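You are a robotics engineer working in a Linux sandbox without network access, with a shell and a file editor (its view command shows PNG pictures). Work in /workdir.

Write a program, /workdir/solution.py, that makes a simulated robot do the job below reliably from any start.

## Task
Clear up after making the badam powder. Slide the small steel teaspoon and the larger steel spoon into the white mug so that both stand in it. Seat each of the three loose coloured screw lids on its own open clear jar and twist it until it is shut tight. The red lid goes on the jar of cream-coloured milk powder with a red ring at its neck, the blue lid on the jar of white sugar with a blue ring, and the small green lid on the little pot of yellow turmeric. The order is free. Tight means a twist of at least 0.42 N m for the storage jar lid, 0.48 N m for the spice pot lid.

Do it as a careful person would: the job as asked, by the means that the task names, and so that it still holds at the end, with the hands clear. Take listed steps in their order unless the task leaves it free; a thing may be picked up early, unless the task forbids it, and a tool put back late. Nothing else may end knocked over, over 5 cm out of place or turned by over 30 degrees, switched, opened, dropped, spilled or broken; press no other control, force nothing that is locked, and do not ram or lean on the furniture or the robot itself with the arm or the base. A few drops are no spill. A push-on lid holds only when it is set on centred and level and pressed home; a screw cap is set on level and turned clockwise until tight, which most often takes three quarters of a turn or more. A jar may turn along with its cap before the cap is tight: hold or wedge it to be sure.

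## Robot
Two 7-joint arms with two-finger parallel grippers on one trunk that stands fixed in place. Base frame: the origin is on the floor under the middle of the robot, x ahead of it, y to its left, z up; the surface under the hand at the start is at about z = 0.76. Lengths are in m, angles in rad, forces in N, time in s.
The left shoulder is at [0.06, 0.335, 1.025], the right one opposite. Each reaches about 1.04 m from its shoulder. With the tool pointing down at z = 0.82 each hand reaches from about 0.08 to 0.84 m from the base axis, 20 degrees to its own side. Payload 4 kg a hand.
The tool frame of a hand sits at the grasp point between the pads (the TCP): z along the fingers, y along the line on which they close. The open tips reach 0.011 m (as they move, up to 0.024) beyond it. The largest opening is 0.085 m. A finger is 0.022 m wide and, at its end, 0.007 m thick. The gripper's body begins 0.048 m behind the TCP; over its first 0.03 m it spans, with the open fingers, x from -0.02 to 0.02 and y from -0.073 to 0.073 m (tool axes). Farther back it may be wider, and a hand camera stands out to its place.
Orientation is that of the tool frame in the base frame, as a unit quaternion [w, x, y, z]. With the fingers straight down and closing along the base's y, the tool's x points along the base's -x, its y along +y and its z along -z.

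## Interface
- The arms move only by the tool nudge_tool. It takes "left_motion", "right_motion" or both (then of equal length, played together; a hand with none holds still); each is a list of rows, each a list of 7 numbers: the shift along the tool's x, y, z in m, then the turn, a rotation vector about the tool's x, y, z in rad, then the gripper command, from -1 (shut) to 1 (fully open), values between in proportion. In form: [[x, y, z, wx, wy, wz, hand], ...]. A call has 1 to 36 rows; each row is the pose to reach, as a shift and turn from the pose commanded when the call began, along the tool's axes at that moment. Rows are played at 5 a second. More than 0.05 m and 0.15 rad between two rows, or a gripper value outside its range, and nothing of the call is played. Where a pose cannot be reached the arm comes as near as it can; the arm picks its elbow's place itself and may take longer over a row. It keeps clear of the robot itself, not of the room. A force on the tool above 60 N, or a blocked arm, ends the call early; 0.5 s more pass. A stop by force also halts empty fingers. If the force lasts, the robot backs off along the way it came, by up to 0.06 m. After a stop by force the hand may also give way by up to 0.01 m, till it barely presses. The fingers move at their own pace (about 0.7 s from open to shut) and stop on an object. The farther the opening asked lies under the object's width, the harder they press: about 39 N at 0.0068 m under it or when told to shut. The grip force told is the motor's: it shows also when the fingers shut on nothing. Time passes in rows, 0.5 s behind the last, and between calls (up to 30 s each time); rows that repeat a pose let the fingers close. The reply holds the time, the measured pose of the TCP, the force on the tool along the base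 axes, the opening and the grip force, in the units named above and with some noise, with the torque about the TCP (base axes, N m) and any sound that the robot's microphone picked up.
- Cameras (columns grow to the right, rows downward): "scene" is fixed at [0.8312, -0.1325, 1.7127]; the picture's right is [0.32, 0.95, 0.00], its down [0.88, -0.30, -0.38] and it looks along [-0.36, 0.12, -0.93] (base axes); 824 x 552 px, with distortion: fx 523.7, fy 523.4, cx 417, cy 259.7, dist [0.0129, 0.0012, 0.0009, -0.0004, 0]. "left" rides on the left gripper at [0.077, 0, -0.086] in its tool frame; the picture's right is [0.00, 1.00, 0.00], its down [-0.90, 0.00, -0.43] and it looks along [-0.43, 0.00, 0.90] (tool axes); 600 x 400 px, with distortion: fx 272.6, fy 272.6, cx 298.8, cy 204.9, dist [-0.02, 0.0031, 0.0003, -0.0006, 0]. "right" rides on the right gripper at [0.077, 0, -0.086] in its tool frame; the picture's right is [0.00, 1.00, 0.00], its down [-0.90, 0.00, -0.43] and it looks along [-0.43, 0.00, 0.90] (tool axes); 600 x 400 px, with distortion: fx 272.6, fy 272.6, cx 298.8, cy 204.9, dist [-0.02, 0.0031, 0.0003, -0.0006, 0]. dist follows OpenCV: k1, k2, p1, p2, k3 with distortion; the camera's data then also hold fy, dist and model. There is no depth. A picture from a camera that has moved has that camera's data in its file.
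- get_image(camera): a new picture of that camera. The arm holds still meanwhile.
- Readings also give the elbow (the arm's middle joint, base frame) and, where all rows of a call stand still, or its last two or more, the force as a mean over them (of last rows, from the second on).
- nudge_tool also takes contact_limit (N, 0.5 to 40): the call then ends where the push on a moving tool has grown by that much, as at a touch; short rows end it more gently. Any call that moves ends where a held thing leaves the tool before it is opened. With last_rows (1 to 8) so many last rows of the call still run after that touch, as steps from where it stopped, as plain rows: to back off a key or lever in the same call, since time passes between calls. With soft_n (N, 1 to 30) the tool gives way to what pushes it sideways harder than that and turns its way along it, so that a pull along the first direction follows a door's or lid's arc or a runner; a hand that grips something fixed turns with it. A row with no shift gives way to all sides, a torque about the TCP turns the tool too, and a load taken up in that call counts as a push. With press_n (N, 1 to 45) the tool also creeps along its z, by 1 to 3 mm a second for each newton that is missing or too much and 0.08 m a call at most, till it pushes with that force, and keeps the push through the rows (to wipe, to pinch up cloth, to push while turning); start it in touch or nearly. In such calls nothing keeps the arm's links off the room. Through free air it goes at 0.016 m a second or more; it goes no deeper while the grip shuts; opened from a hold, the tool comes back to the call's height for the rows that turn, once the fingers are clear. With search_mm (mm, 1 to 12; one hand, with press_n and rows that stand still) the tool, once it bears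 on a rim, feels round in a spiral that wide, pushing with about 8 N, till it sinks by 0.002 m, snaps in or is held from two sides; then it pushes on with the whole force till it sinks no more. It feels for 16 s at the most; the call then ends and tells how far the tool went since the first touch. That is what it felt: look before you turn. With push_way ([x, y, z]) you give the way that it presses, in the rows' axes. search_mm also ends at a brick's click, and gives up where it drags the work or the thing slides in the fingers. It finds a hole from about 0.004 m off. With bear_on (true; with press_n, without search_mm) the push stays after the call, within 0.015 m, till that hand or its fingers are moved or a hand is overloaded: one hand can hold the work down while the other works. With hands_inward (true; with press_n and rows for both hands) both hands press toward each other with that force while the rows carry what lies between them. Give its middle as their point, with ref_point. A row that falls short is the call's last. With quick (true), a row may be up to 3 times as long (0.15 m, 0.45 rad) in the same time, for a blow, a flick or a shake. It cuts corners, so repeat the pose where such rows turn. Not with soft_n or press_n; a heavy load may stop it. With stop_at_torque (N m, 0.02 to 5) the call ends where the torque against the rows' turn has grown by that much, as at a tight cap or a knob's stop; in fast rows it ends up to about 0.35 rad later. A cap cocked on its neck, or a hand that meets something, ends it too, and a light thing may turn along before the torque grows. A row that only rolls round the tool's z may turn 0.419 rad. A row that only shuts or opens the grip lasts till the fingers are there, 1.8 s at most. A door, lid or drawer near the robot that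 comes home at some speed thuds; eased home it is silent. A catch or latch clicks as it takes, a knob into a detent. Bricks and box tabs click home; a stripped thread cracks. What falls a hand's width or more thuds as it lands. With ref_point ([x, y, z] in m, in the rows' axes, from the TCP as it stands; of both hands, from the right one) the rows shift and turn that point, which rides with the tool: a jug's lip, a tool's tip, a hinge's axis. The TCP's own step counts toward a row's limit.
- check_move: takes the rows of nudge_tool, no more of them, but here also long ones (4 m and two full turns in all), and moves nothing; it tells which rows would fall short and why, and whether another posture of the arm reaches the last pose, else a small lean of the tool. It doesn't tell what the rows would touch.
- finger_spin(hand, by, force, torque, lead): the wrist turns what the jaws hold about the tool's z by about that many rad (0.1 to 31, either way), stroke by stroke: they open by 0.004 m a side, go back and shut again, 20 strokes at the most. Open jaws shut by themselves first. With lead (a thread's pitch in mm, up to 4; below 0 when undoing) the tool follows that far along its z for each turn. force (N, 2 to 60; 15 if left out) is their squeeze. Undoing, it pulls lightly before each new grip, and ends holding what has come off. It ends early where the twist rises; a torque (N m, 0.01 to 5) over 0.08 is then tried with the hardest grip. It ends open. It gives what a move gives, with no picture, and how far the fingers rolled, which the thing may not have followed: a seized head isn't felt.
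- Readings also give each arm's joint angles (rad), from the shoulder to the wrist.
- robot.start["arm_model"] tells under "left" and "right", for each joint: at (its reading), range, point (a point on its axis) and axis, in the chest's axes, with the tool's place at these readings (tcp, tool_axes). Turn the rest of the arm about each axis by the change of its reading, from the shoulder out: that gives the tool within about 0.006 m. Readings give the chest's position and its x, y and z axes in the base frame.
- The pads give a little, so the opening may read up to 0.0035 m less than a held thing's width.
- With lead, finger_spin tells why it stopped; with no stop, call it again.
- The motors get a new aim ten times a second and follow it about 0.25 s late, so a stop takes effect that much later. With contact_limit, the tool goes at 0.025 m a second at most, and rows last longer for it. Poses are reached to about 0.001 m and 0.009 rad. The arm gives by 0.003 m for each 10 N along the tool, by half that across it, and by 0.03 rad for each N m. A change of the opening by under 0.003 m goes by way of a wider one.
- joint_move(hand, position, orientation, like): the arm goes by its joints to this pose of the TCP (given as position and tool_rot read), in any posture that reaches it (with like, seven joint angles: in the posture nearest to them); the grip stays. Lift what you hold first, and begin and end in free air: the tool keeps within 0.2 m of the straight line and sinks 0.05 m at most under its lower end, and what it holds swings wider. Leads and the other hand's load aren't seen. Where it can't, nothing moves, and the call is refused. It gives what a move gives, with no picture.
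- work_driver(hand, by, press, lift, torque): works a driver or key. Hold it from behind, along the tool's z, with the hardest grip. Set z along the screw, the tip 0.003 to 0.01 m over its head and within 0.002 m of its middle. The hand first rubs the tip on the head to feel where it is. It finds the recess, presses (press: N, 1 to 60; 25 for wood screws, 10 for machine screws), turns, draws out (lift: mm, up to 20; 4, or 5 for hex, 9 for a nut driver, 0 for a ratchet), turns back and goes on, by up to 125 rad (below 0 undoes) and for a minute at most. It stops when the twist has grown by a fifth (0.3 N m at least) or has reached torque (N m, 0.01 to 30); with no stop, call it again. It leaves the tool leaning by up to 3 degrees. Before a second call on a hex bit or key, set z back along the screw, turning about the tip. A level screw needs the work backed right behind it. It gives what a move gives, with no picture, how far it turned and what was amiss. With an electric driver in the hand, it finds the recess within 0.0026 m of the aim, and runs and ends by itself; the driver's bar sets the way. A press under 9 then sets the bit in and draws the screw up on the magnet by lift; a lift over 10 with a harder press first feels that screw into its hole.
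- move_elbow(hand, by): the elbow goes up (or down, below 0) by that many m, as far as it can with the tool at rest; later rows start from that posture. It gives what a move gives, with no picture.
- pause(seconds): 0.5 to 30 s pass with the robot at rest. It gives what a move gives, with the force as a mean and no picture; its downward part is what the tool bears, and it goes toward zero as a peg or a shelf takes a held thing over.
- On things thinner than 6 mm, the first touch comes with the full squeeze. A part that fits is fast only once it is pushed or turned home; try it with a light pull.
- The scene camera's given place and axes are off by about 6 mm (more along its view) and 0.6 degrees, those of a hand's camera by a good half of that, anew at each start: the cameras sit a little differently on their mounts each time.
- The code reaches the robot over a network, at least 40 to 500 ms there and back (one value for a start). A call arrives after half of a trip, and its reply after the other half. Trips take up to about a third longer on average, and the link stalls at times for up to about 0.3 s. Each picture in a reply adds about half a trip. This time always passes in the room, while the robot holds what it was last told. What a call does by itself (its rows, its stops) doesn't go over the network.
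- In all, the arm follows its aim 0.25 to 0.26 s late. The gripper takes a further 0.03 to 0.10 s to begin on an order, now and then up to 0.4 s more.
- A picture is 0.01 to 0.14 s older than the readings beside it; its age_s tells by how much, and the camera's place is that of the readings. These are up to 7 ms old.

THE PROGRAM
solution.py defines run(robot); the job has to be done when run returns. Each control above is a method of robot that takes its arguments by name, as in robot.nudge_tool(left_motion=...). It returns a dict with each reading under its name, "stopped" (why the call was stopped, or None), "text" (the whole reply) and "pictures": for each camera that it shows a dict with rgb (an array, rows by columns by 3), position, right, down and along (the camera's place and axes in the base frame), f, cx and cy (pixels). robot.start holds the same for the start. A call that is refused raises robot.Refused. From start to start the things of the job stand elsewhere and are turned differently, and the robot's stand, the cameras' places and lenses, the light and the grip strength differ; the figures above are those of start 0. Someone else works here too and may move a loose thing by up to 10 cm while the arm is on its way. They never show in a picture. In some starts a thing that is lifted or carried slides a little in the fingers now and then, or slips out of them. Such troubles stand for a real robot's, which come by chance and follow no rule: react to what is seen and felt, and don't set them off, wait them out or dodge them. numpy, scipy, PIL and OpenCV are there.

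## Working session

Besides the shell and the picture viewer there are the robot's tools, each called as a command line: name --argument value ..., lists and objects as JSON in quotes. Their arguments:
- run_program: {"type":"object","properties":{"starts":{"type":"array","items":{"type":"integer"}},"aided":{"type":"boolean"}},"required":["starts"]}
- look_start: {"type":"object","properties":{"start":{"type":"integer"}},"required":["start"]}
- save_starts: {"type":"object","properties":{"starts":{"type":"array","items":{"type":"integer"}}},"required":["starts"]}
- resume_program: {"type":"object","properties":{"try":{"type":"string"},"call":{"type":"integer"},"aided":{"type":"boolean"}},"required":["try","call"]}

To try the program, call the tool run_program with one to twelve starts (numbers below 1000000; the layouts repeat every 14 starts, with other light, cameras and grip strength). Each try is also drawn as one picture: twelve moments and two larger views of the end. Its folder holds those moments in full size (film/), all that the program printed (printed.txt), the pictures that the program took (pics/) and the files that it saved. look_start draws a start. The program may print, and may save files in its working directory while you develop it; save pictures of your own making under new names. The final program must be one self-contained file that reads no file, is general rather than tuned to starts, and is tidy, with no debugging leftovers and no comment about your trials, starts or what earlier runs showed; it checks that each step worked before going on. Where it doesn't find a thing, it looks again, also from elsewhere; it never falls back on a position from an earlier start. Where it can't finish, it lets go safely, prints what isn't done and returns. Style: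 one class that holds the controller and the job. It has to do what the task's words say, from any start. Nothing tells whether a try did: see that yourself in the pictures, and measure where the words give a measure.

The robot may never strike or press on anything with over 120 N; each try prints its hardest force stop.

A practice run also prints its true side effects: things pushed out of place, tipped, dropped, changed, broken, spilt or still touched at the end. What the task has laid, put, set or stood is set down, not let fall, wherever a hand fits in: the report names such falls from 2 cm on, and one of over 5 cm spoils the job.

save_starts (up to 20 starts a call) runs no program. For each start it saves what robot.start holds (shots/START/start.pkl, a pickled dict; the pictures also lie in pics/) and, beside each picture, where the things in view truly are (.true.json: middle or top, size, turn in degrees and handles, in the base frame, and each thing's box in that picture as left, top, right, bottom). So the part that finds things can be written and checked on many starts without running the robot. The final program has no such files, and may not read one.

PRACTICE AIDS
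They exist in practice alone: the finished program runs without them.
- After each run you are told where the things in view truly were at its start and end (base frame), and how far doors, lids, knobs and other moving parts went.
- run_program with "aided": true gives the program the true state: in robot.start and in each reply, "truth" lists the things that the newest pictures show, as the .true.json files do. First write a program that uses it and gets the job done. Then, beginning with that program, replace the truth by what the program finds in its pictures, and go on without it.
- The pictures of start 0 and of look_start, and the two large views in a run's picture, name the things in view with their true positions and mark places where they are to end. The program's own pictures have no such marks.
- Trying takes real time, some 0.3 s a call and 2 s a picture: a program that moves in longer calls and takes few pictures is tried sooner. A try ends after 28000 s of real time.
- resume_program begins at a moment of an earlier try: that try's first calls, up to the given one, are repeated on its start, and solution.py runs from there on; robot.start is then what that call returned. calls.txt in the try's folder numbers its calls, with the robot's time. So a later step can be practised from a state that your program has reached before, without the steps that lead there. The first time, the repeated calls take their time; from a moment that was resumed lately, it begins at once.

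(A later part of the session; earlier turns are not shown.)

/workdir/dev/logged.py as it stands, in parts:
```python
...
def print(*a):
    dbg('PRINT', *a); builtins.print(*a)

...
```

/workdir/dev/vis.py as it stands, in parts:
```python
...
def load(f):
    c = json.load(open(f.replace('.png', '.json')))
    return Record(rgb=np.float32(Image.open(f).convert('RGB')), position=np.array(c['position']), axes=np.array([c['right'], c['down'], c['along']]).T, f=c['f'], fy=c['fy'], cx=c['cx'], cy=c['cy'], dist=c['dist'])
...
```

```bash
cd /workdir && cat src/d_job.py
```

```text
    # ------------------------------------------------------------- any thing

    def still_there(self, hand, name):
        """Look at a thing from a hand; False if it lies too far off for the plan that is in hand."""
        before = self.place[name]
        self.find(hand, name)
        return not self.differ(self.place[name], before)

    def reach_for(self, name, make_plan, hover):
        """Bring an open hand to hover over a thing, planning anew whenever the thing has moved."""
        for _ in range(5):
            plan = make_plan(name)
            if not plan:
                self.unseen.add(name)
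                raise RuntimeError(f"no way was found to handle the {name}")
            self.park(OTHER[plan.hand])
            self.withdraw(plan.hand)
            self.opening[plan.hand] = FULL_OPEN
            self.travel(plan.hand, plan.q[0])
            low = shifted(plan.path[1], UP * hover)
            self.move(plan.hand, (plan.path[0] + low) / 2, rest=1)
            if self.still_there(plan.hand, name):
                self.move(plan.hand, low, step=0.03, rest=2)
                if self.still_there(plan.hand, name):
                    return plan
        raise RuntimeError(f"the {name} does not stay in place")

    def holds(self, hand, thinnest):
        return self.state[hand + "_opening"] > thinnest and self.state[hand + "_grasp_force"] > 5

    def carrying(self, hand):
        return hand in self.load and self.holds(hand, self.load[hand].thinnest)

    def carry_back(self, hand):
        """Bring what a hand still carries over the place that it was taken from."""
        if self.carrying(hand):
            load, here = self.load[hand], self.pose(hand)
            with suppress(RuntimeError):
                self.move(hand, at_height(here, max(here[2], load.home[2])), step=0.02)
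            if load.posture is not None:
                self.travel(hand, load.posture, load.balls)
            self.move(hand, load.home, step=0.03)

    def set_down(self, hand):
        """Lower what a hand still carries until something bears it."""
        if self.carrying(hand):
            self.move(hand, at_height(self.pose(hand), TABLE), contact_limit=4)

    def release(self, hand):
        self.load.pop(hand, None)
        if self.state[hand + "_grasp_force"] > 2 or self.opening[hand] == SHUT:
            self.set_grip(hand, min(FULL_OPEN, self.state[hand + "_opening"] + 0.02))

    # ------------------------------------------------------------------ lids

    @staticmethod
    def lid_on_tool(jar, pitch):
        """Where the middle of a lid's top lies, in tool axes, when it is gripped at a pitch."""
        grip = pinch_pose(np.array([0.008 * np.sin(pitch), 0.0, 0.0015]), 0.0, pitch, 2 * jar.lid_radius)
        return (UP * LID_HEIGHT - grip[:3]) @ attitude(0.0, pitch)

    def seat_point(self, colour):
        """The middle of a lid's top when it sits on its jar."""
        return np.r_[self.place[colour + " jar"], TABLE + JARS[colour].rim + SEATED]

    def plan_capping(self, hand, colour, pitches, holding=False):
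        """How a hand fetches a lid, shows its jar to the camera, seats the lid and turns one stroke.

        A far jar takes a leaning hand and shorter strokes.
        """
        jar, seat = JARS[colour], self.seat_point(colour)
        fetching = not holding and colour not in self.capped
        options = []
        for pitch, sweep, middle in itertools.product(pitches, (2.7, 1.8, 1.3), (0.0, -0.5, 0.5)):
            on_tool = self.lid_on_tool(jar, pitch)
            yaw = self.heading(hand, seat) + middle + sweep / 2
            view = pose_for(np.r_[(seat - 0.074 * level(yaw))[:2], TABLE + CARRY], yaw, pitch, on_tool)
            stroke = [pose_for(seat, yaw - sweep * share, pitch, on_tool) for share in (0, 0.5, 1)]
            if colour in self.capped:
                lead = [shifted(stroke[0], UP * 0.11)]
            else:
                lead = [view, pose_for(seat + UP * 0.02, yaw, pitch + jar.tilt, on_tool)]
            for pick_turn in (0.0, -0.6, 0.6, -1.2, 1.2, -1.9, -2.6) if fetching else (0.0,):
                fetch = []
                if fetching:
                    lid = np.r_[self.place[colour + " lid"], TABLE + LID_HEIGHT]
                    grip = pose_for(lid, yaw + pick_turn, pitch, on_tool)
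                    fetch = [at_height(grip, TRANSIT), grip, at_height(grip, view[2])]
                options.append(Record(cost=4 * pitch + 0.5 * (2.7 - sweep) + 0.4 * abs(middle) + 0.15 * abs(pick_turn),
                                      path=fetch + lead + stroke + [shifted(stroke[-1], UP * 0.02)],
                                      view=view, yaw=yaw, pitch=pitch, sweep=sweep))
        plan = self.plan(hand, options, hand_shape(jar.opening), [colour + " lid", colour + " jar"], holding)
        if plan:
            plan.hold = self.plan_hold(colour, plan)
        return plan if plan and plan.hold else None

    def plan_hold(self, colour, capping):
        """How the free hand comes in from the side and pinches the jar under the capping hand."""
        jar, hand = JARS[colour], OTHER[capping.hand]
        axis = np.r_[self.place[colour + " jar"], TABLE + jar.hold_height]
        options = []
        swings = (0, -0.08, 0.08, -0.16, 0.16, -0.26, 0.26, -0.4, 0.4, -0.6, 0.6)
        for swing, steep, lane, far in itertools.product(swings, (0.0, 0.25), (0.0, -0.035, 0.035), (0.2, 0.15)):
            yaw, pitch = self.heading(hand, axis) + swing, jar.hold_pitch
            legs = [(far, lane, TRANSIT - axis[2], 0.95 - steep), (0.115, lane, 0.075, 1.15 - steep),
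                    (0.075, 0.6 * lane, 0.012, pitch - 0.1 - steep / 2), (0.045, 0.0, 0.0, pitch),
                    (jar.hold_short, 0.0, 0.0, pitch)]
            path = [np.r_[axis - short * level(yaw) + side * level(yaw + np.pi / 2) + rise * UP, yaw, lean]
                    for short, side, rise, lean in legs]
            options.append(Record(cost=1.5 * abs(swing) + steep + 10 * abs(lane) - 8 * (far - 0.2), path=path))
        stroke = capping.q[capping.marks[-4]:capping.marks[-2] + 1]
        capper = self.balls(capping.hand, stroke, hand_shape(2 * jar.lid_radius))
        return self.plan(hand, options, hand_shape(jar.opening), [colour + " jar", colour + " lid"], other=capper)

    def plan_lid(self, name):
        """The better hand's plan for a lid, with an upright hand if either can do it so."""
        colour = name.split()[0]
        for pitches in ((0.0,), (0.1, 0.2), (0.3, 0.4, 0.5)):
            plans = [plan for plan in (self.plan_capping(hand, colour, pitches) for hand in OTHER) if plan]
            if plans:
                return min(plans, key=lambda plan: plan.cost + plan.hold.cost)
        return None

    def grip_lid(self, hand, name, yaw, pitch):
        """From just above, lower the fingers round a lid on the table or on its jar and shut them."""
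        jar = JARS[name.split()[0]]
        self.opening[hand] = jar.opening
        for _ in range(5):
            top = np.r_[self.place[name], TABLE + self.circle(name).height]
            grip = pose_for(top, yaw, pitch, self.lid_on_tool(jar, pitch))
            self.settle(hand, shifted(grip, UP * 0.02))
            self.move(hand, grip, contact_limit=3)
            if self.measured(hand)[0][2] < grip[2] + 0.004:
                self.set_grip(hand, SHUT)
                if self.holds(hand, 2 * jar.lid_radius - 0.006):
                    return
                self.set_grip(hand, jar.opening)
            self.move(hand, shifted(grip, UP * 0.04), step=0.015, rest=2)
            if not self.still_there(hand, name):
                break
        raise RuntimeError(f"the fingers did not get hold of the {name.split()[0]} lid")

    def lift_lid(self, hand, colour, height):
        """Raise a gripped lid straight up, till the tool is at a height."""
        here = self.pose(hand)
        self.load[hand] = Record(home=at_height(here, height), posture=None,
                                 thinnest=2 * JARS[colour].lid_radius - 0.008)
        self.place.pop(colour + " lid", None)
        self.capped.discard(colour)
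        self.move(hand, shifted(here, UP * 0.01), self.load[hand].home, step=0.025)

    def plan_turning_over(self, hand, name):
        """How a hand takes an upturned lid leaning far back, and leans far ahead to stand it past its balance."""
        jar, lid = JARS[name.split()[0]], np.r_[self.place[name], TABLE + LID_HEIGHT / 2]
        middle = self.lid_on_tool(jar, TAKE_UPTURNED) - (UP * LID_HEIGHT / 2) @ attitude(0.0, TAKE_UPTURNED)
        tipped = jar.tip_over - TAKE_UPTURNED
        height = jar.lid_radius * np.sin(tipped) - LID_HEIGHT / 2 * np.cos(tipped)
        options = []
        for first, last, ahead, aside in itertools.product((-2.6, -2.1, -1.6, 1.6, 2.1, 2.6), (0, -0.5, 0.5, -1, 1),
                                                           (0.5, 0.58), (0, -0.08, 0.08, -0.16, 0.16)):
            spot = np.array([ahead, lid[1] + aside, TABLE + height])
            grip = pose_for(lid, self.heading(hand, lid) + first, TAKE_UPTURNED, middle)
            edge = pose_for(spot, self.heading(hand, spot) + last, jar.tip_over, middle)
            upright = at_height((grip + edge) / 2, TABLE + CARRY)
            options.append(Record(cost=5 * np.linalg.norm(spot - lid) + 0.5 * abs(last) - 0.5 * (abs(first) - 2.6),
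                                  path=[at_height(grip, TRANSIT), grip, shifted(grip, UP * 0.08), upright,
                                        shifted(edge, UP * 0.08), edge,
                                        shifted(edge, UP * 0.02 - 0.07 * level(edge[3]))]))
        return self.plan(hand, options, hand_shape(jar.opening, [(*middle, jar.lid_radius)]), [name])

    def turn_over(self, colour):
        """Tip a lid that lies upside down back onto its skirt."""
        name = colour + " lid"
        for hand in OTHER:
            self.park(hand)
        plans = [plan for plan in (self.plan_turning_over(hand, name) for hand in OTHER) if plan]
        if not plans:
            raise RuntimeError(f"no way was found to turn the {name} over")
        plan = min(plans, key=lambda plan: plan.cost)
        hand, (_, grip, lifted, upright, above, edge, away) = plan.hand, plan.path
        self.opening[hand] = JARS[colour].opening
        self.travel(hand, plan.q[0])
        self.grip_lid(hand, name, *grip[3:])
        self.lift_lid(hand, colour, lifted[2])
        self.move(hand, upright, above, shifted(edge, UP * 0.02), step=0.025)
        self.move(hand, shifted(edge, -UP * 0.006), contact_limit=2)
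        self.release(hand)
        self.move(hand, away, step=0.008)

    def find_jar(self, colour, plan):
        """With the lid in hand, measure where its jar stands. Returns the plan, renewed if the jar has moved."""
        hand, name = plan.hand, colour + " jar"
        for _ in range(4):
            self.move(hand, plan.view, step=0.03, rest=3)
            if not self.carrying(hand):
                raise RuntimeError(f"the {colour} lid has left the fingers")
            if self.still_there(hand, name):
                return plan
            plan = self.plan_capping(hand, colour, (plan.pitch,), holding=True)
            if not plan:
                break
        raise RuntimeError(f"the {name} has moved out of this hand's reach")

    def hook_lid(self, colour, plan):
        """Hook the low side of the tilted lid's skirt behind the neck, level the lid and lower it till it touches.

        The skirt draws the jar under the lid's middle on the way.
        """
        hand, jar, ahead = plan.hand, JARS[colour], level(plan.yaw)
        on_tool, pitch = self.find_held_lid(hand, colour, plan.pitch)
        skirt = jar.lid_radius - 0.003
        hook = on_tool - np.array([skirt, 0.0, LID_HEIGHT]) @ attitude(0.0, pitch)
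        edge = np.r_[self.place[colour + " jar"], TABLE + jar.rim - 0.0035] - skirt * ahead
        behind = pose_for(edge - 0.005 * ahead, plan.yaw, pitch + jar.tilt, hook)
        flat = pose_for(edge + 0.0035 * ahead, plan.yaw, pitch, hook)
        self.settle(hand, shifted(behind, UP * 0.014))
        self.move(hand, behind, shifted(behind, 0.0085 * ahead), flat, step=0.0025, turn=0.03, rest=1)
        self.load[hand].home = flat
        self.move(hand, shifted(flat, -UP * 0.015), contact_limit=3)
        self.capped.add(colour)

    def seated(self, colour, plan):
        """Press the lid down on its jar; True if it comes to rest as low as the neck lets it go."""
        hand = plan.hand
        self.move(hand, self.pose(hand), rest=4, **self.pressing(hand, 6))
        on_tool, _ = self.find_held_lid(hand, colour, plan.pitch)
        position, axes = self.measured(hand)
        top = position + axes @ on_tool
        if not -0.01 < top[2] - self.seat_point(colour)[2] < 0.0035:
            return False
        self.place[colour + " jar"] = top[:2]
        self.load.pop(hand, None)
        return True

    def seat_lid(self, colour, plan):
        """Set the gripped lid level on its jar's neck, unless it sits there. Returns the plan that it came to use."""
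        if colour in self.capped and self.seated(colour, plan):
            return plan
        for _ in range(3):
            self.lift_lid(plan.hand, colour, plan.view[2])
            plan = self.find_jar(colour, plan)
            self.hook_lid(colour, plan)
            if self.seated(colour, plan):
                return plan
        raise RuntimeError(f"the {colour} lid does not seat on its jar")

    def pressing(self, hand, force):
        """Arguments of a move that keeps a push straight down."""
        return dict(press_n=force, push_way=(-UP @ self.aim[hand][1]).tolist())

    def hold_jar(self, colour, plan):
        """Pinch the jar with the free hand; if it is too wide for that, set the open fingertips against it."""
        jar = JARS[colour]
        plan.hold = self.plan_hold(colour, plan) or plan.hold
        hand, path = plan.hold.hand, plan.hold.path
        self.opening[hand] = jar.opening
        self.travel(hand, plan.hold.q[0])
        self.way_in[hand] = path
        self.move(hand, *path[:3], step=0.03)
        self.settle(hand, path[3])
        self.move(hand, path[4], contact_limit=3)
        if np.linalg.norm(self.measured(hand)[0] - path[4][:3]) > 0.014:
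            raise RuntimeError(f"the fingers do not get round the {colour} jar")
        if not jar.wedged:
            self.set_grip(hand, SHUT)
            if not self.holds(hand, 2 * jar.radius - 0.007):
                raise RuntimeError(f"the fingers get no hold on the {colour} jar")

    def wedge(self, colour, plan, force):
        """Draw a wide jar by its lid into the V between the other hand's fingertips, until it bears with a force."""
        outward = level(plan.hold.path[-1][3])
        for _ in range(5 * JARS[colour].wedged):
            pushes = [np.dot(self.state[hand + "_wrist_force"], outward) for hand in (plan.hand, plan.hold.hand)]
            missing = force - (pushes[0] - pushes[1]) / 2
            if abs(missing) < 1.2:
                break
            step = np.clip(missing * GIVE, -0.008, 0.008)
            self.move(plan.hand, shifted(self.pose(plan.hand), -step * outward), step=0.003, rest=2)

    def centre_jar(self, colour, plan):
        """Wedge a wide jar lightly, and shift it sideways for as long as it bears on one fingertip alone."""
        left = level(plan.hold.path[-1][3] + np.pi / 2)
        for _ in range(4 * JARS[colour].wedged):
            self.wedge(colour, plan, 5)
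            skew = self.state[plan.hold.hand + "_wrist_torque"][2]
            if abs(skew) < 0.14:
                break
            self.move(plan.hand, shifted(self.pose(plan.hand), -0.003 * np.sign(skew) * left), rest=2)

    def twist(self, colour, plan):
        """The torque with which a hand turns a lid clockwise about its middle."""
        lever = self.aim[plan.hand][1] @ self.lid_on_tool(JARS[colour], plan.pitch)
        torque, force = (self.state[f"{plan.hand}_wrist_{kind}"] for kind in ("torque", "force"))
        return torque[2] - np.cross(lever, force)[2]

    def turning(self, colour, plan, turns):
        """Poses that turn a hand clockwise, from where it is aimed, round the middle of the lid in it."""
        here, on_tool = self.pose(plan.hand), self.lid_on_tool(JARS[colour], plan.pitch)
        middle = here[:3] + attitude(*here[3:]) @ on_tool
        return [pose_for(middle, here[3] - turn, here[4], on_tool) for turn in turns]

    def regrip_lid(self, colour, plan, yaw):
        """Let go of a lid on its jar, turn to a yaw over it and take it again."""
        hand, name = plan.hand, colour + " jar"
        self.wedge(colour, plan, 0)
        self.set_grip(hand, JARS[colour].opening)
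        self.move(hand, shifted(self.pose(hand), UP * 0.028), step=0.015)
        now = self.pose(hand, plan.yaw - plan.sweep / 2)[3]
        self.move(hand, *self.turning(colour, plan, np.linspace(0, now - yaw, 7)), turn=0.145, rest=2)
        self.find(hand, name)
        self.grip_lid(hand, name, yaw, plan.pitch)

    def screw_lid(self, colour, plan):
        """Turn the seated lid clockwise, stroke by stroke, until it binds and can be made tight."""
        for _ in range(int(3 * np.pi / plan.sweep) + 1):
            self.centre_jar(colour, plan)
            arc = self.turning(colour, plan, np.arange(0.1, plan.sweep + 0.01, 0.1))
            binds = self.move(plan.hand, *arc, stop_at_torque=0.17, **self.pressing(plan.hand, 5))
            if binds and self.tighten_lid(colour, plan):
                return
            self.regrip_lid(colour, plan, plan.yaw)
        raise RuntimeError(f"the {colour} lid turns without binding")

    def tighten_lid(self, colour, plan):
        """Turn on in small steps until the measured twist is safely above what counts as tight.

        For this the fingers close along the line of the other hand, where they bear a push best.
        Returns False if the lid turns out to run freely still.
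        """
        hand, tight = plan.hand, JARS[colour].tight
        middle = plan.yaw - plan.sweep / 2
        across = middle + wrap(2 * (plan.hold.path[-1][3] - middle) + np.pi) / 2
        self.regrip_lid(colour, plan, np.clip(across + 0.2, plan.yaw - plan.sweep + 0.6, plan.yaw))
        twists, turned = [0.0], 0.0
        while turned < (0.9 if max(twists) > 0.2 else 0.45):
            self.wedge(colour, plan, 11)
            more = np.clip((tight + 0.14 - twists[-1]) / 2.4, 0.035, 0.12)
            self.move(hand, *self.turning(colour, plan, [more]), turn=0.045, rest=2)
            twists.append(self.twist(colour, plan))
            turned += more
            if twists[-1] > tight + 0.14 or np.mean(twists[-3:]) > tight + 0.07:
                return True
        if max(twists) > 0.3:
            raise RuntimeError(f"the {colour} lid or its jar slips before it is tight")
        return False

    def release_jar(self, colour, plan):
        """Ease the forces between the hands, then take them off one after the other."""
        hand, holder = plan.hand, plan.hold.hand
        self.wedge(colour, plan, 0)
        self.set_grip(holder, JARS[colour].opening)
        self.move(holder, plan.hold.path[3], step=0.005)
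        self.set_grip(hand, JARS[colour].opening)
        self.park(holder)
        self.move(hand, shifted(self.pose(hand), UP * 0.04), step=0.015, rest=2)

    def close_jar(self, colour):
        """Take a lid where it lies, on the table or on its jar, seat it if need be, and screw it tight."""
        on_jar = colour in self.capped
        name = colour + (" jar" if on_jar else " lid")
        plan = self.reach_for(name, self.plan_lid, hover=0.045)
        if not on_jar and self.upside_down(plan.hand, name):
            self.turn_over(colour)
            return
        self.grip_lid(plan.hand, name, plan.path[1][3], plan.pitch)
        plan = self.seat_lid(colour, plan)
        self.hold_jar(colour, plan)
        try:
            self.screw_lid(colour, plan)
        finally:
            self.release_jar(colour, plan)
        self.done.add(colour)

    # ---------------------------------------------------------------- spoons

    def spoon_grip(self, name, along, lean, askew):
        """The pose that pinches a spoon's handle on the table, the camera on the side of the handle's end."""
        x, y, yaw = self.place[name]
        point = np.array([x, y, TABLE]) + (along - SPOONS[name].length / 2) * level(yaw)
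        return pinch_pose(point, yaw + np.pi + askew, lean, SPOON_OPENING)

    @staticmethod
    def spoon_on_tool(name, along, lean):
        """The tip of a held spoon in tool axes, and balls that cover the spoon."""
        spoon = SPOONS[name]
        line = np.array([[along - spoon.length * share, 0, 0.011] for share in (1, 0.85, 0.7, 0.35, 0)])
        line = (line - pinch_pose(np.zeros(3), 0.0, lean, SPOON_OPENING)[:3]) @ attitude(0.0, lean)
        return line[0], np.c_[line, [0.008, spoon.width / 2, 0.01, 0.008, 0.008]]

    def standing_path(self, name, tip, yaw, pitch):
        """Poses that show the mug to the camera and bring a spoon's tip over its mouth and to its floor."""
        middle, side = np.r_[self.place["mug"], TABLE], SPOONS[name].side * level(yaw + np.pi / 2)
        points = [middle + side / 2 + UP * CARRY, middle + side / 2 + UP * (MUG.rim + 0.015),
                  middle + side - 0.014 * level(yaw) + UP * MUG.floor]
        view = at_height(np.r_[middle - 0.16 * level(yaw), yaw, 0.8], pose_for(points[0], yaw, 0.8, tip)[2] + 0.01)
        return [view] + [pose_for(point, yaw, pitch, tip) for point in points]

    def plan_standing(self, hand, name, along, lean):
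        tip, balls = self.spoon_on_tool(name, along, lean)
        options = []
        for swing, slant in itertools.product((0, -0.25, 0.25, -0.5, 0.5, -0.8, 0.8), (0.3, 0.18, 0.42)):
            yaw, pitch = self.heading(hand, self.place["mug"]) + swing, np.pi / 2 - slant + lean
            path = self.standing_path(name, tip, yaw, pitch)
            path.append(shifted(path[-1], -0.04 * attitude(yaw, pitch)[:, 2]))
            options.append(Record(cost=abs(swing) + 3 * abs(slant - 0.3), path=path, tip=tip))
        return self.plan(hand, options, hand_shape(0.02, balls), ["mug"])

    def plan_spoon(self, name):
        """A grip on a spoon, by either hand, with which it can also be stood in the mug."""
        best = None
        for lean, hand in itertools.product((0.0, -0.15, 0.15, -0.3, 0.3, -0.45, 0.45), OTHER):
            if best and best.cost < 6 * abs(lean) + 0.8:
                break
            options = []
            for (rank, along), askew in itertools.product(enumerate(SPOONS[name].grips),
                                                          (0.0, -0.2, 0.2, -0.4, 0.4, -0.6, 0.6)):
                grip = self.spoon_grip(name, along, lean, askew)
                options.append(Record(cost=6 * abs(lean) + 0.4 * rank + 3 * abs(askew), along=along, lean=lean,
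                                      askew=askew, path=[at_height(grip, TRANSIT + 0.02), grip]))
            plan = self.plan(hand, options, hand_shape(SPOON_OPENING), [name])
            standing = plan and self.plan_standing(hand, name, plan.along, lean)
            if standing:
                plan.cost += standing.cost
                best = plan if not best or plan.cost < best.cost else best
        return best

    def pinch_spoon(self, name, plan):
        """Feel the fingertips down onto the table on both sides of a spoon's handle and ease them shut.

        Returns the pose of the grip.
        """
        hand, grip = plan.hand, self.spoon_grip(name, plan.along, plan.lean, plan.askew)
        self.set_grip(hand, SPOON_OPENING + 0.015 * abs(plan.askew))
        self.settle(hand, shifted(grip, UP * 0.02))
        self.move(hand, shifted(grip, -UP * 0.008), contact_limit=2)
        if self.measured(hand)[0][2] > grip[2] + 0.003:
            raise RuntimeError(f"the fingers did not get down beside the {name}")
        for spare in (0.008, 0.003, -0.001, -0.005):
            self.set_grip(hand, SPOONS[name].handle + spare)
        return grip

    def draw_aside(self, name, plan, grip):
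        """Draw a badly pinched spoon over the table to where an upright hand has room, and let go of it."""
        hand, spoon = plan.hand, SPOONS[name]
        here = self.pose(hand, grip[3])
        shifts = [np.zeros(3)] + [0.035 * level(way) for way in np.arange(12) * np.pi / 6]
        options = [Record(cost=10 * np.linalg.norm(by), path=[shifted(here, by), shifted(here, by) * [1, 1, 1, 1, 0]])
                   for by in shifts]
        shape = hand_shape(SPOON_OPENING, self.spoon_on_tool(name, plan.along, plan.lean)[1])
        del self.place[name]
        way = self.plan(hand, options, shape, from_here=True, least=-0.005) or options[0]
        self.move(hand, way.path[0], step=0.005)
        self.set_grip(hand, SPOON_OPENING)
        self.move(hand, at_height(way.path[0], TRANSIT), step=0.025)
        self.place[name] = np.r_[way.path[0][:2] - (spoon.length / 2 - plan.along) * level(here[3])[:2],
                                 wrap(here[3] + np.pi)]

    def take_spoon(self, name):
        """Lift a spoon by the edges of its handle, which only an upright hand holds well."""
        for tries_left in (3, 2, 1, 0):
            plan = self.reach_for(name, self.plan_spoon, hover=0.11)
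            hand, grip = plan.hand, self.pinch_spoon(name, plan)
            self.set_grip(hand, SHUT)
            if not tries_left or (not plan.lean and self.holds(hand, 0.8 * SPOONS[name].handle)):
                break
            self.draw_aside(name, plan, grip)
        self.load[hand] = Record(home=at_height(grip, plan.path[0][2]), posture=None, thinnest=0.0015,
                                 balls=self.spoon_on_tool(name, plan.along, plan.lean)[1])
        del self.place[name]
        self.move(hand, shifted(grip, UP * 0.015), step=0.006)
        if not self.carrying(hand):
            raise RuntimeError(f"the fingers missed the {name}")
        self.move(hand, self.load[hand].home, step=0.03)
        self.load[hand].posture = self.joints(hand)
        return plan

    def stand_spoon(self, name):
        plan = self.take_spoon(name)
        hand = plan.hand
        for _ in range(4):
            standing = self.plan_standing(hand, name, plan.along, plan.lean)
            if not standing:
                raise RuntimeError("this hand cannot reach into the mug")
            self.travel(hand, standing.q[0], self.load[hand].balls)
            if not self.carrying(hand):
                raise RuntimeError(f"the {name} has left the fingers")
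            if not self.still_there(hand, "mug"):
                continue
            view, above, mouth, floor = self.standing_path(name, standing.tip, *standing.path[-1][3:])
            self.move(hand, above, shifted(mouth, UP * 0.01), step=0.03, rest=1)
            self.move(hand, mouth, floor, shifted(floor, -UP * 0.012), contact_limit=2)
            if self.measured(hand)[0][2] < floor[2] + 0.025:
                break
            self.move(hand, mouth, above, view, step=0.02)
        else:
            raise RuntimeError(f"the {name} does not go into the mug")
        del self.load[hand]
        self.set_grip(hand, SPOON_OPENING)
        self.move(hand, self.pose(hand), rest=2)
        self.withdraw(hand, ["mug"])
        self.done.add(name)

    # --------------------------------------------------------- the whole job

    def let_go(self):
        """Put down or release whatever the hands hold, and bring them clear, the one at a jar's side first."""
        hands = sorted(OTHER, key=lambda hand: -abs(self.pose(hand)[4]))
        for step, hand in itertools.product((self.carry_back, self.set_down, self.release, self.park), hands):
            try:
                step(hand)
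            except RuntimeError as trouble:
                print(f"While clearing the hands: {trouble}.")

    def attempt(self, job):
        if len(self.calibrated) < len(OTHER):
            self.calibrate()
        needed = (job + " jar", job + " lid") if job in JARS else (job, "mug")
        lost = [name for name in needed if name in self.things() and name not in self.place]
        if lost:
            raise RuntimeError(f"the {lost[0]} is nowhere to be seen")
        (self.close_jar if job in JARS else self.stand_spoon)(job)

    def work(self):
        """Take the jobs in turn, with a fresh look before each and at the end."""
        tries = dict.fromkeys(JOBS, 0)
        self.let_go()
        for _ in range(TRIES * len(JOBS)):
            try:
                self.survey()
                pending = [job for job in JOBS if job not in self.done and tries[job] < TRIES]
                if not pending:
                    break
                job = min(pending, key=tries.get)
                tries[job] += 1
                self.attempt(job)
            except RuntimeError as trouble:
                print(f"Setback: {trouble}.")
            self.let_go()
        for job in JOBS:
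            if job not in self.done:
                print(f"Not done: the {job} " + ("lid is not tight." if job in JARS else "is not in the mug."))


def run(robot):
    ClearUp(robot).work()
```

```bash
cd /workdir && cat dev/mugfeat.py dev/logged.py dev/replay.py dev/offline.py dev/ed.py dev/build.sh dev/summ.py; ls; ls dev
```

```text
exec(open('/workdir/dev/replay.py').read())
import re
C=Record(kind="rim", colour="white", radius=MUG.radius - 0.001, height=MUG.rim)
around=np.array([level(a) for a in np.arange(48)*np.pi/24])
def cands(v,middle,reach,k):
    out=[]; global peak; p0=peak; S={}
    def spy(score,origin,cell): S['s']=score.copy(),origin,cell; return p0(score,origin,cell)
    peak=spy; match_circle(v,C,middle,reach); peak=p0
    s,o,c=S['s']
    for _ in range(k):
        sc,pl=peak(s,o,c); i,j=np.rint((pl-o)/c).astype(int); s[max(0,i-12):i+12,max(0,j-12):j+12]=-1
        if sc<0.45: break
        fit,share=fit_circle(v,C,lying(C),np.r_[pl,C.radius],(0.004,0.002)); out.append((sc,share,fit))
    return out
def feats(v,fit):
    mid=np.r_[fit[:2],TABLE+MUG.rim]
    rim=colours_at(v,mid+np.array([fit[2]])[:,None,None]*around)[0]
    ins=colours_at(v,mid+(fit[2]*np.linspace(0.3,0.85,12))[:,None,None]*around)
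    w=np.nanmedian(rim,0); rb=rim.min(1)
    n=ins/w; b=n.mean(2)
    return dict(rim=w.min(),even=np.nanpercentile(rb,15)/np.nanpercentile(rb,85),bright=np.nanmedian(b),chroma=np.nanmedian((n.max(2)-n.min(2))/(b+.02)),rough=np.nanmedian(np.abs(np.diff(b,axis=1))/(b[:,1:]+.02)))
rows=[]
def do(tag,v,true,middle,reach):
    for sc,share,fit in cands(v,middle,reach,4):
        if share<0.4 or abs(fit[2]/C.radius-1)>0.12: continue
        f=feats(v,fit); rows.append((np.linalg.norm(fit[:2]-true)<0.025,tag,sc,share,fit,f))
for s in range(20): do(f'scene shot{s}',load(f'/workdir/shots/{s}/pics/000_scene.png'),truth(s)['mug'][:2],WORKSPACE.middle,0.55)
for run in sorted(glob.glob('/workdir/runs/02[235]*')):
    run=run.split('/')[-1]; P=pictures(run); txt=open(f'/workdir/runs/{run}/dbg.txt').read()
    sc=[n for n in P if P[n][1]=='scene']
    for n,tag in ((sc[0],'scene'),(sc[-1],'scene end')):
        f,cam,e=P[n]; do(f'{tag} {run}',remounted(load(f),e['mount']),np.array(e['true']['mug']['centre'][:2]),WORKSPACE.middle,0.55)
    for n in re.findall(r'\[(\d+)\] picture (?:left|right)\n +spot mug 0.13',txt):
        f,cam,e=P[int(n)]; do(f'hand {run}:{n}',remounted(load(f),e['mount']),np.array(e['true']['mug']['centre'][:2]),e['place']['mug'],0.2)
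pickle.dump(rows,open('/tmp/mug.pkl','wb'))


import pickle, builtins, time
np.set_printoptions(precision=4, suppress=True, linewidth=200)
_f = open('dbg.txt', 'w')
def dbg(*a):
    _f.write(' '.join(map(str, a)) + '\n'); _f.flush()
def print(*a):
    dbg('PRINT', *a); builtins.print(*a)

class Logged(ClearUp):
    def __init__(self, robot):
        self.n = 0; self.npic = 0; self.log = []; self.true = {}; self.focus = []; self.tag = ''
        super().__init__(robot); self.take_truth(robot.start)
    def take_truth(self, r):
        T = r.get('truth') or []
        for kind, nm in (('storage jar', 'jar'), ('storage jar lid', 'lid')):
            L = sorted([t for t in T if t['name'] == kind and 'centre' in t], key=lambda t: t['centre'][1])
            for t in L:
                known = [c for c in ('red', 'blue') if f'{c} {nm}' in self.true]
                c = None
                if len(L) == 2: c = ('red', 'blue')[L.index(t)]
                elif len(known) == 2: c = min(known, key=lambda c: np.linalg.norm(np.array(self.true[f'{c} {nm}']['centre']) - t['centre']))
                else: c = 'red' if t['centre'][1] < 0.1 else 'blue'
                self.true[f'{c} {nm}'] = t
        for t in T:
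            n = {'spice pot': 'green jar', 'spice pot lid': 'green lid', 'spoon': 'spoon', 'teaspoon': 'teaspoon'}.get(t['name'])
            if n and 'centre' in t: self.true[n] = t
            if t['name'] == 'mug' and 'top' in t: self.true['mug'] = dict(t, centre=t['top'], tilt=0)
    def command(self, name, **k):
        try:
            stopped = super().command(name, **k)
        except RuntimeError as e:
            dbg('REFUSED', name, e); raise
        self.n += 1; r = self.state; self.take_truth(r)
        h = k.get('hand') or ('left' if 'left_motion' in k else 'right')
        p = np.array(r[h + '_position']); R = self.measured(h)[1]
        yaw = np.arctan2(R[0, 1], -R[1, 1]); pitch = np.arctan2(R[2, 0], -R[2, 2])
        ex = {a: b for a, b in k.items() if a in ('contact_limit', 'press_n', 'stop_at_torque')}
        line = f"[{self.n}] {r['clock']:.1f} {name[:5]} {h[0]} p={p} y={yaw:.2f} pi={pitch:.2f} F={r[h+'_wrist_force']} T={r[h+'_wrist_torque']} o={r[h+'_opening']} g={r[h+'_grasp_force']} {ex or ''}"
        o = OTHER[h]
        if o in self.way_in: line += f" oF={r[o+'_wrist_force']} oT={r[o+'_wrist_torque'][2]} oo={r[o+'_opening']}"
        if name == 'joint_move': line += f" dq={np.abs(np.array(k['like'])-self.joints(h)).max():.2f}"
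        for n in self.focus:
            t = self.true.get(n)
            if t: line += f" | {n} {t['centre']} y{t['yaw']} t{t['tilt']}" + (f" in{((np.array(t['centre'])-p)@R*1000).round(0)}" if h in self.load and 'jar' not in n and n != 'mug' else '')
        if stopped: line += ' stop' if 'asked' in stopped else ' STOP ' + stopped[:140]
        snd = [l for l in r['text'].split('\n') if 'sound' in l.lower() or 'heard' in l.lower()]
        dbg(line, *snd)
        self.log.append((self.n, name, {a: b for a, b in k.items() if 'motion' not in a}, {a: b for a, b in r.items() if a != 'pictures'}))
        return stopped
    def look(self, cam):
        class R:
            def get_image(_, camera):
                r = real.get_image(camera=camera); self.take_truth(r); return r
        real = self.robot; self.robot = R()
        try: v = super().look(cam)
        finally: self.robot = real
        self.n += 1; self.npic += 1
        dbg(f'[{self.n}] picture {cam}')
        self.log.append((self.n, 'get_image', dict(camera=cam), dict(true=dict(self.true), state={a: b for a, b in self.state.items() if a not in ('pictures', 'truth')}, place=dict(self.place), mount=self.mount[cam].copy(), capped=set(self.capped))))
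        return v
    def err(self, n, p):
        t = self.true.get(n.replace('jar', 'lid') if n.split()[0] in self.capped else n) or self.true.get(n.replace('ring', 'jar').replace('top', 'lid'))
        if p is None: return 'NONE'
        if not t: return f'{p}'
        return f"{((p[:2] - t['centre'][:2]) * 1000).round(1)}" + (f" a{np.degrees(wrap(p[2] - np.radians(t['yaw']))):.0f}" if n in SPOONS else '')
    def spot(self, view, name, middle, reach, whole=False):
        SC.clear(); p = super().spot(view, name, middle, reach, whole)
        dbg('     spot', name, reach, 'err', self.err(name, p), 'scores', np.round(SC, 2)); return p
    def find_held_lid(self, hand, colour, pitch):
        SC.clear(); on, p = super().find_held_lid(hand, colour, pitch); pos, ax = self.measured(hand); t = self.true.get(colour + ' lid')
        dbg('     held', (on * 1000).round(1), round(p, 3), np.round(SC, 2), 'top', pos + ax @ on, 'err', t and ((pos + ax @ on - t['centre'] - UP * 0.0075) * 1000).round(1)); return on, p
    def calibrate_hand(self, hand):
        super().calibrate_hand(hand); n = self.calibrated[hand]; dbg('     mount', hand, (self.mount[hand] * 1000).round(1), n, self.err(n, self.place[n]))
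    def close_jar(self, c):
        self.focus = [c + ' lid', c + ' jar']; dbg('=== jar', c); super().close_jar(c); dbg('=== DONE', c)
    def stand_spoon(self, n):
        self.focus = [n, 'mug']; dbg('=== spoon', n); super().stand_spoon(n); dbg('=== DONE', n)
    def reach_for(self, *a, **k):
        p = super().reach_for(*a, **k); dbg('     plan', {a: np.round(b, 3) for a, b in vars(p).items() if a in ('yaw', 'pitch', 'sweep', 'lean', 'askew', 'along', 'gap', 'cost')}, p.hand); return p
    def work(self):
        try: super().work()
        finally: pickle.dump(self.log, open('log.pkl', 'wb')); dbg('cpu', time.process_time())
SC = []
def _wrapf(f, i):
    def g(*a, **k):
        r = f(*a, **k); SC.append(float(r[i])); return r
    return g
match_circle, match_spoon, fit_circle = _wrapf(match_circle, 0), _wrapf(match_spoon, 0), _wrapf(fit_circle, 1)

def run(robot):
    Logged(robot).work()
"""Helpers: load the pictures of a run with the log's truth and mounts."""
exec(open('/workdir/dev/vis.py').read())
import glob
def pictures(run):
    log = pickle.load(open(f'/workdir/runs/{run}/log.pkl', 'rb'))
    shots = [e for e in log if e[1] == 'get_image']
    files = sorted(f for f in glob.glob(f'/workdir/runs/{run}/pics/*.png') if '/000_' not in f)
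    assert len(files) == len(shots), (len(files), len(shots))
    return {e[0]: (f, e[2]['camera'], e[3]) for e, f in zip(shots, files)}
def overlay(view, circ, middle, axes, span, scale=2):
    img = cv2.resize(np.uint8(view.rgb), None, fx=scale, fy=scale, interpolation=cv2.INTER_CUBIC)
    o = trace(view, circ, middle, axes, span)
    pts = view.position + o[:, :3] @ view.axes.T
    m = misfit(view, o, circ.radius, middle, axes)
    for (u, v), e in zip(np.array(project(view, pts)).T, m):
        cv2.circle(img, (int((u + .5) * scale), int((v + .5) * scale)), 2, (255, 255, 0) if abs(e) < 0.001 else (0, 255, 255), -1)
    return img, m
import sys,json,pickle,time,numpy as np
np.set_printoptions(precision=3,suppress=True,linewidth=170)
src=''.join(open('/workdir/src/'+f).read() for f in ['a_head.py','a_vision.py','b_motion.py','c_see.py','d_job.py'])
exec(compile(src,'sol','exec'))
def truth_places(things):
    P={}; J=sorted({tuple(t['centre'][:2]) for t in things if t['name']=='storage jar'},key=lambda p:p[1]); L=sorted({tuple(t['centre'][:2]) for t in things if t['name']=='storage jar lid'},key=lambda p:p[1])
    P['red jar'],P['blue jar']=np.array(J[0]),np.array(J[-1]); P['red lid'],P['blue lid']=np.array(L[0]),np.array(L[-1])
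    for t in things:
        if t['name']=='spice pot': P['green jar']=np.array(t['centre'][:2])
        if t['name']=='spice pot lid': P['green lid']=np.array(t['centre'][:2])
        if t['name']=='mug' and 'top' in t: P['mug']=np.array(t['top'][:2])
        if t['name'] in SPOONS: P[t['name']]=np.r_[t['centre'][:2],np.radians(t['yaw'])]
    return P
class R:
    class Refused(Exception): pass
def make(s):
    r=R(); r.start=pickle.load(open(f'/workdir/shots/{s}/start.pkl','rb')); c=ClearUp(r); c.state=dict(c.state)
    c.place=truth_places(sum([json.load(open(f'/workdir/shots/{s}/pics/000_{k}.true.json'))['things'] for k in['scene','left','right']],[]))
    for h in OTHER: c.state[h+'_joint angles']=c.park_posture(h)
    return c
def trial(c,verbose=True):
    bad=[]
    for job in ["red","blue","teaspoon","spoon","green"]:
        t=time.time()
        if job in JARS:
            p=c.plan_lid(job+' lid')
            if p:
                hy=wrap(p.hold.path[-1][3]-c.heading(p.hold.hand,p.hold.path[-1]))
                if verbose: print(f'  {job:8} {p.hand:5} cost {p.cost:.2f} gap {p.gap:.3f} pitch {p.pitch} sweep {p.sweep} sw {p.swivel} minj4 {p.q[:,3].min():.2f} | hold cost {p.hold.cost:.2f} gap {p.hold.gap:.3f} swing {hy:.2f} pitch {p.hold.path[-1][4]:.2f} {p.hold.path[0][4]:.2f} sw {p.hold.swivel} maxj4 {p.hold.q[:,3].max():.2f} j6 {p.hold.q[:,5].min():.2f} t {time.time()-t:.1f}')
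                del c.place[job+' lid']; c.done.add(job); c.capped.add(job)
        else:
            p=c.plan_spoon(job)
            if p:
                s=c.plan_standing(p.hand,job,p.along,p.lean)
                if verbose: print(f'  {job:8} {p.hand:5} cost {p.cost:.2f} gap {p.gap:.3f} along {p.along} lean {p.lean} askew {p.askew} j7 {p.q[-1,6]:.2f} | stand cost {s.cost:.2f} gap {s.gap:.3f} swing {s.path[0][3]-c.heading(p.hand,c.place["mug"]):.2f} pitch {s.path[0][4]:.2f} t {time.time()-t:.1f}')
                del c.place[job]; c.done.add(job)
        if not p:
            bad.append(job)
            if verbose: print('  ',job,'NO PLAN',round(time.time()-t,1))
    return bad
if __name__=='__main__':
    for s in map(int,sys.argv[1:]):
        c=make(s); print(s,c.joints('left')); trial(c)
def sub(f, a, b):
    f = '/workdir/src/' + f; s = open(f).read(); assert s.count(a) == 1, (f, a, s.count(a)); open(f, 'w').write(s.replace(a, b))
def swap(f, start, end, new):
    f = '/workdir/src/' + f; s = open(f).read(); a = s.index(start); b = s.index(end, a) if end else len(s)
    open(f, 'w').write(s[:a] + new + s[b:])
#!/bin/bash
cd /workdir; cat src/a_head.py src/a_vision.py <(printf "\n\n") src/b_motion.py src/c_see.py src/d_job.py "$@" > solution.py; python3 -m py_compile solution.py && echo built $(wc -l < solution.py)
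import sys, re, glob, pickle, numpy as np
for d in sorted(glob.glob(f'/workdir/runs/{sys.argv[1]}_start*'), key=lambda s: int(s.split('start')[-1])):
    L = open(d + '/dbg.txt').read().split('\n')
    print('=====', d.split('/')[-1], L[-2])
    cur = None; tq = []; yaw = {}
    for l in L:
        if l.startswith('=== jar'): cur = l.split()[-1]; tq = []; yaw = {}
        elif l.startswith('=== spoon'): cur = None
        if cur and l.startswith('['):
            m = re.search(r'T=\[[^,]*, [^,]*, ([^\]]*)\]', l)
            if m and 'oF' in l and 'press' not in l: tq.append(float(m.group(1)))
            for k in ('lid', 'jar'):
                m = re.search(cur + ' ' + k + r' \[([^\]]*)\] y([-\d.]+) t([-\d.]+)', l)
                if m: yaw[k] = (float(m.group(2)), m.group(1), m.group(3)); yaw.setdefault(k + '0', float(m.group(2)))
        if l.startswith('=== DONE') and cur:
            s = f'  {cur:6} maxT {sorted(tq)[-3:]}'
            if 'lid' in yaw and 'jar' in yaw: s += f" rel {(yaw['lid'][0]-yaw['jar'][0])%360:.0f} jarturn {(yaw['jar'][0]-yaw['jar0']+180)%360-180:.0f} lid [{yaw['lid'][1]}] t{yaw['lid'][2]}"
            print(s); cur = None
        if l.startswith(('PRINT', 'REFUSED')) or 'STOP' in l or 'thud' in l or 'crack' in l:
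            print('   ', re.sub(r'F=.*?o=', 'o=', l)[:260])
__pycache__
dev
pics
runs
shots
show_truth.py
solution.py
src
src_bak1
src_bak2
src_v1
start0
aided.py
base.py
build.sh
cam.py
displace.py
e1.py
e2.py
e3.py
e4.py
e5.py
e6.py
e7.py
e8.py
ed.py
flipplan.py
kin.py
logged.py
mont.py
moves.py
mugfeat.py
offline.py
ortho.py
picof.py
replay.py
resume.py
seg.sh
show.sh
slides.py
spoonreg.py
summ.py
updown.py
vis.py
why.py
x1.py
x2.py
x3.py
y1.py
y2.py
y3.py
z1.py
```

```bash
cd /workdir && python3 - <<'E'
import pickle, numpy as np
rows=pickle.load(open('/tmp/mug.pkl','rb'))
print(len(rows))
for ok in (True,False):
  for kind in ('scene','hand'):
    R=[r for r in rows if r[0]==ok and r[1].startswith(kind)]
    print(ok,kind,len(R))
    for k in ('rim','even','bright','chroma','rough'):
        print('   ',k,np.round(np.nanpercentile([r[5][k] for r in R],[0,2,10,50,90,98,100]),3))
    print('    score',np.round(np.percentile([r[2] for r in R],[0,2,10,50,90,98,100]),3))
    print('    share',np.round(np.percentile([r[3] for r in R],[0,2,10,50,90,98,100]),3))
    print('    rad',np.round(np.percentile([r[4][2]*1000 for r in R],[0,2,10,50,90,98,100]),1))
print()
for r in rows:
    if not r[0] and r[3]>0.7 and r[5]['chroma']<0.1 and r[5]['bright']<0.9:
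        print(r[1],round(r[2],2),round(r[3],2),np.round(r[4],3),{k:round(float(v),3) for k,v in r[5].items()})
E
```

```text
331
True scene 92
    rim [151.595 156.428 159.841 195.943 221.304 239.003 249.999]
    even [0.839 0.859 0.881 0.932 0.958 0.967 0.973]
    bright [0.32  0.323 0.346 0.495 0.549 0.574 0.722]
    chroma [0.007 0.008 0.013 0.022 0.036 0.046 0.063]
    rough [0.012 0.014 0.016 0.022 0.051 0.061 0.065]
    score [0.821 0.86  0.936 0.99  1.    1.    1.   ]
    share [0.942 0.95  0.958 1.    1.    1.    1.   ]
    rad [37.3 37.5 37.7 38.  38.3 38.4 38.6]
True hand 79
    rim [150.262 160.124 179.054 205.369 237.901 248.275 253.76 ]
    even [0.345 0.378 0.408 0.903 0.932 0.963 0.974]
    bright [0.377 0.388 0.434 0.493 0.586 0.621 0.636]
    chroma [0.005 0.006 0.012 0.027 0.041 0.046 0.05 ]
    rough [0.007 0.008 0.016 0.037 0.061 0.077 0.097]
    score [0.583 0.614 0.809 0.943 1.    1.    1.   ]
    share [0.833 0.833 0.85  0.975 1.    1.    1.   ]
    rad [37.8 37.8 37.9 38.  38.1 38.3 38.3]
False scene 128
    rim [ 40.841  48.733  63.263  89.434 122.438 150.198 157.086]
    even [0.219 0.256 0.428 0.574 0.839 0.904 0.927]
    bright [0.354 0.45  0.48  0.7   1.026 1.131 1.588]
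    chroma [0.012 0.02  0.028 0.119 0.346 0.367 0.382]
    rough [0.003 0.004 0.005 0.109 0.146 0.199 0.235]
    score [0.45  0.453 0.471 0.625 0.941 0.971 1.   ]
    share [0.417 0.43  0.483 0.842 1.    1.    1.   ]
    rad [36.5 36.9 37.6 39.1 39.8 40.2 41.7]
False hand 32
    rim [ 71.645  73.008  83.347 115.018 151.718 154.653 157.024]
    even [0.073 0.097 0.146 0.45  0.673 0.741 0.764]
    bright [0.576 0.592 0.62  0.76  0.908 1.204 1.467]
    chroma [0.01  0.01  0.036 0.113 0.275 0.71  0.733]
    rough [0.008 0.008 0.022 0.073 0.1   0.139 0.14 ]
    score [0.451 0.453 0.457 0.494 0.696 0.738 0.742]
    share [0.442 0.442 0.458 0.579 0.962 0.978 0.983]
    rad [37.  37.1 37.3 39.1 40.1 40.4 40.4]

scene shot13 0.72 0.83 [ 1.122 -0.4    0.038] {'rim': 86.946, 'even': 0.61, 'bright': 0.502, 'chroma': 0.033, 'rough': 0.037}
hand 022_start11:178 0.54 0.97 [0.809 0.411 0.039] {'rim': 147.195, 'even': 0.686, 'bright': 0.825, 'chroma': 0.089, 'rough': 0.053}
scene 022_start13 0.73 0.83 [ 1.122 -0.4    0.038] {'rim': 87.916, 'even': 0.627, 'bright': 0.495, 'chroma': 0.036, 'rough': 0.035}
scene end 022_start13 0.72 0.83 [ 1.137 -0.4    0.038] {'rim': 87.553, 'even': 0.626, 'bright': 0.505, 'chroma': 0.034, 'rough': 0.037}
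scene 023_start104 0.88 1.0 [ 1.108 -0.254  0.039] {'rim': 104.674, 'even': 0.596, 'bright': 0.499, 'chroma': 0.025, 'rough': 0.014}
scene 023_start104 0.85 0.88 [ 1.095 -0.344  0.038] {'rim': 111.763, 'even': 0.5, 'bright': 0.502, 'chroma': 0.02, 'rough': 0.014}
scene end 023_start104 0.92 1.0 [ 1.102 -0.261  0.038] {'rim': 106.473, 'even': 0.605, 'bright': 0.51, 'chroma': 0.032, 'rough': 0.015}
scene end 023_start104 0.83 0.92 [ 1.09  -0.351  0.038] {'rim': 111.293, 'even': 0.513, 'bright': 0.517, 'chroma': 0.025, 'rough': 0.013}
scene end 023_start106 0.46 0.88 [0.911 0.536 0.037] {'rim': 97.219, 'even': 0.646, 'bright': 0.78, 'chroma': 0.086, 'rough': 0.058}
scene 025_start104 0.88 1.0 [ 1.108 -0.254  0.039] {'rim': 104.674, 'even': 0.597, 'bright': 0.499, 'chroma': 0.025, 'rough': 0.014}
scene 025_start104 0.85 0.88 [ 1.095 -0.344  0.038] {'rim': 111.763, 'even': 0.5, 'bright': 0.502, 'chroma': 0.02, 'rough': 0.014}
scene end 025_start104 0.94 1.0 [ 1.103 -0.261  0.038] {'rim': 106.379, 'even': 0.597, 'bright': 0.512, 'chroma': 0.031, 'rough': 0.015}
scene end 025_start104 0.82 0.89 [ 1.09  -0.351  0.038] {'rim': 114.783, 'even': 0.504, 'bright': 0.508, 'chroma': 0.027, 'rough': 0.015}
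scene end 025_start115 0.81 0.92 [0.937 0.435 0.039] {'rim': 91.552, 'even': 0.415, 'bright': 0.627, 'chroma': 0.066, 'rough': 0.093}
scene 025_start117 0.55 0.78 [0.691 0.163 0.038] {'rim': 94.899, 'even': 0.491, 'bright': 0.886, 'chroma': 0.039, 'rough': 0.156}
scene 025_start118 0.97 0.99 [ 1.085 -0.26   0.038] {'rim': 129.832, 'even': 0.576, 'bright': 0.508, 'chroma': 0.06, 'rough': 0.012}
scene 025_start118 0.95 0.9 [ 1.072 -0.35   0.038] {'rim': 136.942, 'even': 0.648, 'bright': 0.447, 'chroma': 0.038, 'rough': 0.014}
scene end 025_start118 0.99 0.98 [ 1.102 -0.259  0.038] {'rim': 129.609, 'even': 0.595, 'bright': 0.51, 'chroma': 0.062, 'rough': 0.013}
scene end 025_start118 0.95 0.9 [ 1.089 -0.35   0.038] {'rim': 135.559, 'even': 0.652, 'bright': 0.453, 'chroma': 0.04, 'rough': 0.014}
hand 025_start118:211 0.66 0.86 [0.787 0.476 0.04 ] {'rim': 142.6, 'even': 0.662, 'bright': 0.734, 'chroma': 0.095, 'rough': 0.093}
scene 025_start119 0.76 0.94 [ 1.163 -0.307  0.039] {'rim': 88.578, 'even': 0.706, 'bright': 0.482, 'chroma': 0.036, 'rough': 0.017}
scene end 025_start119 0.85 0.95 [ 1.142 -0.3    0.039] {'rim': 90.81, 'even': 0.724, 'bright': 0.488, 'chroma': 0.036, 'rough': 0.016}
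scene end 025_start119 0.63 0.77 [ 1.154 -0.209  0.04 ] {'rim': 97.734, 'even': 0.799, 'bright': 0.487, 'chroma': 0.069, 'rough': 0.015}
```

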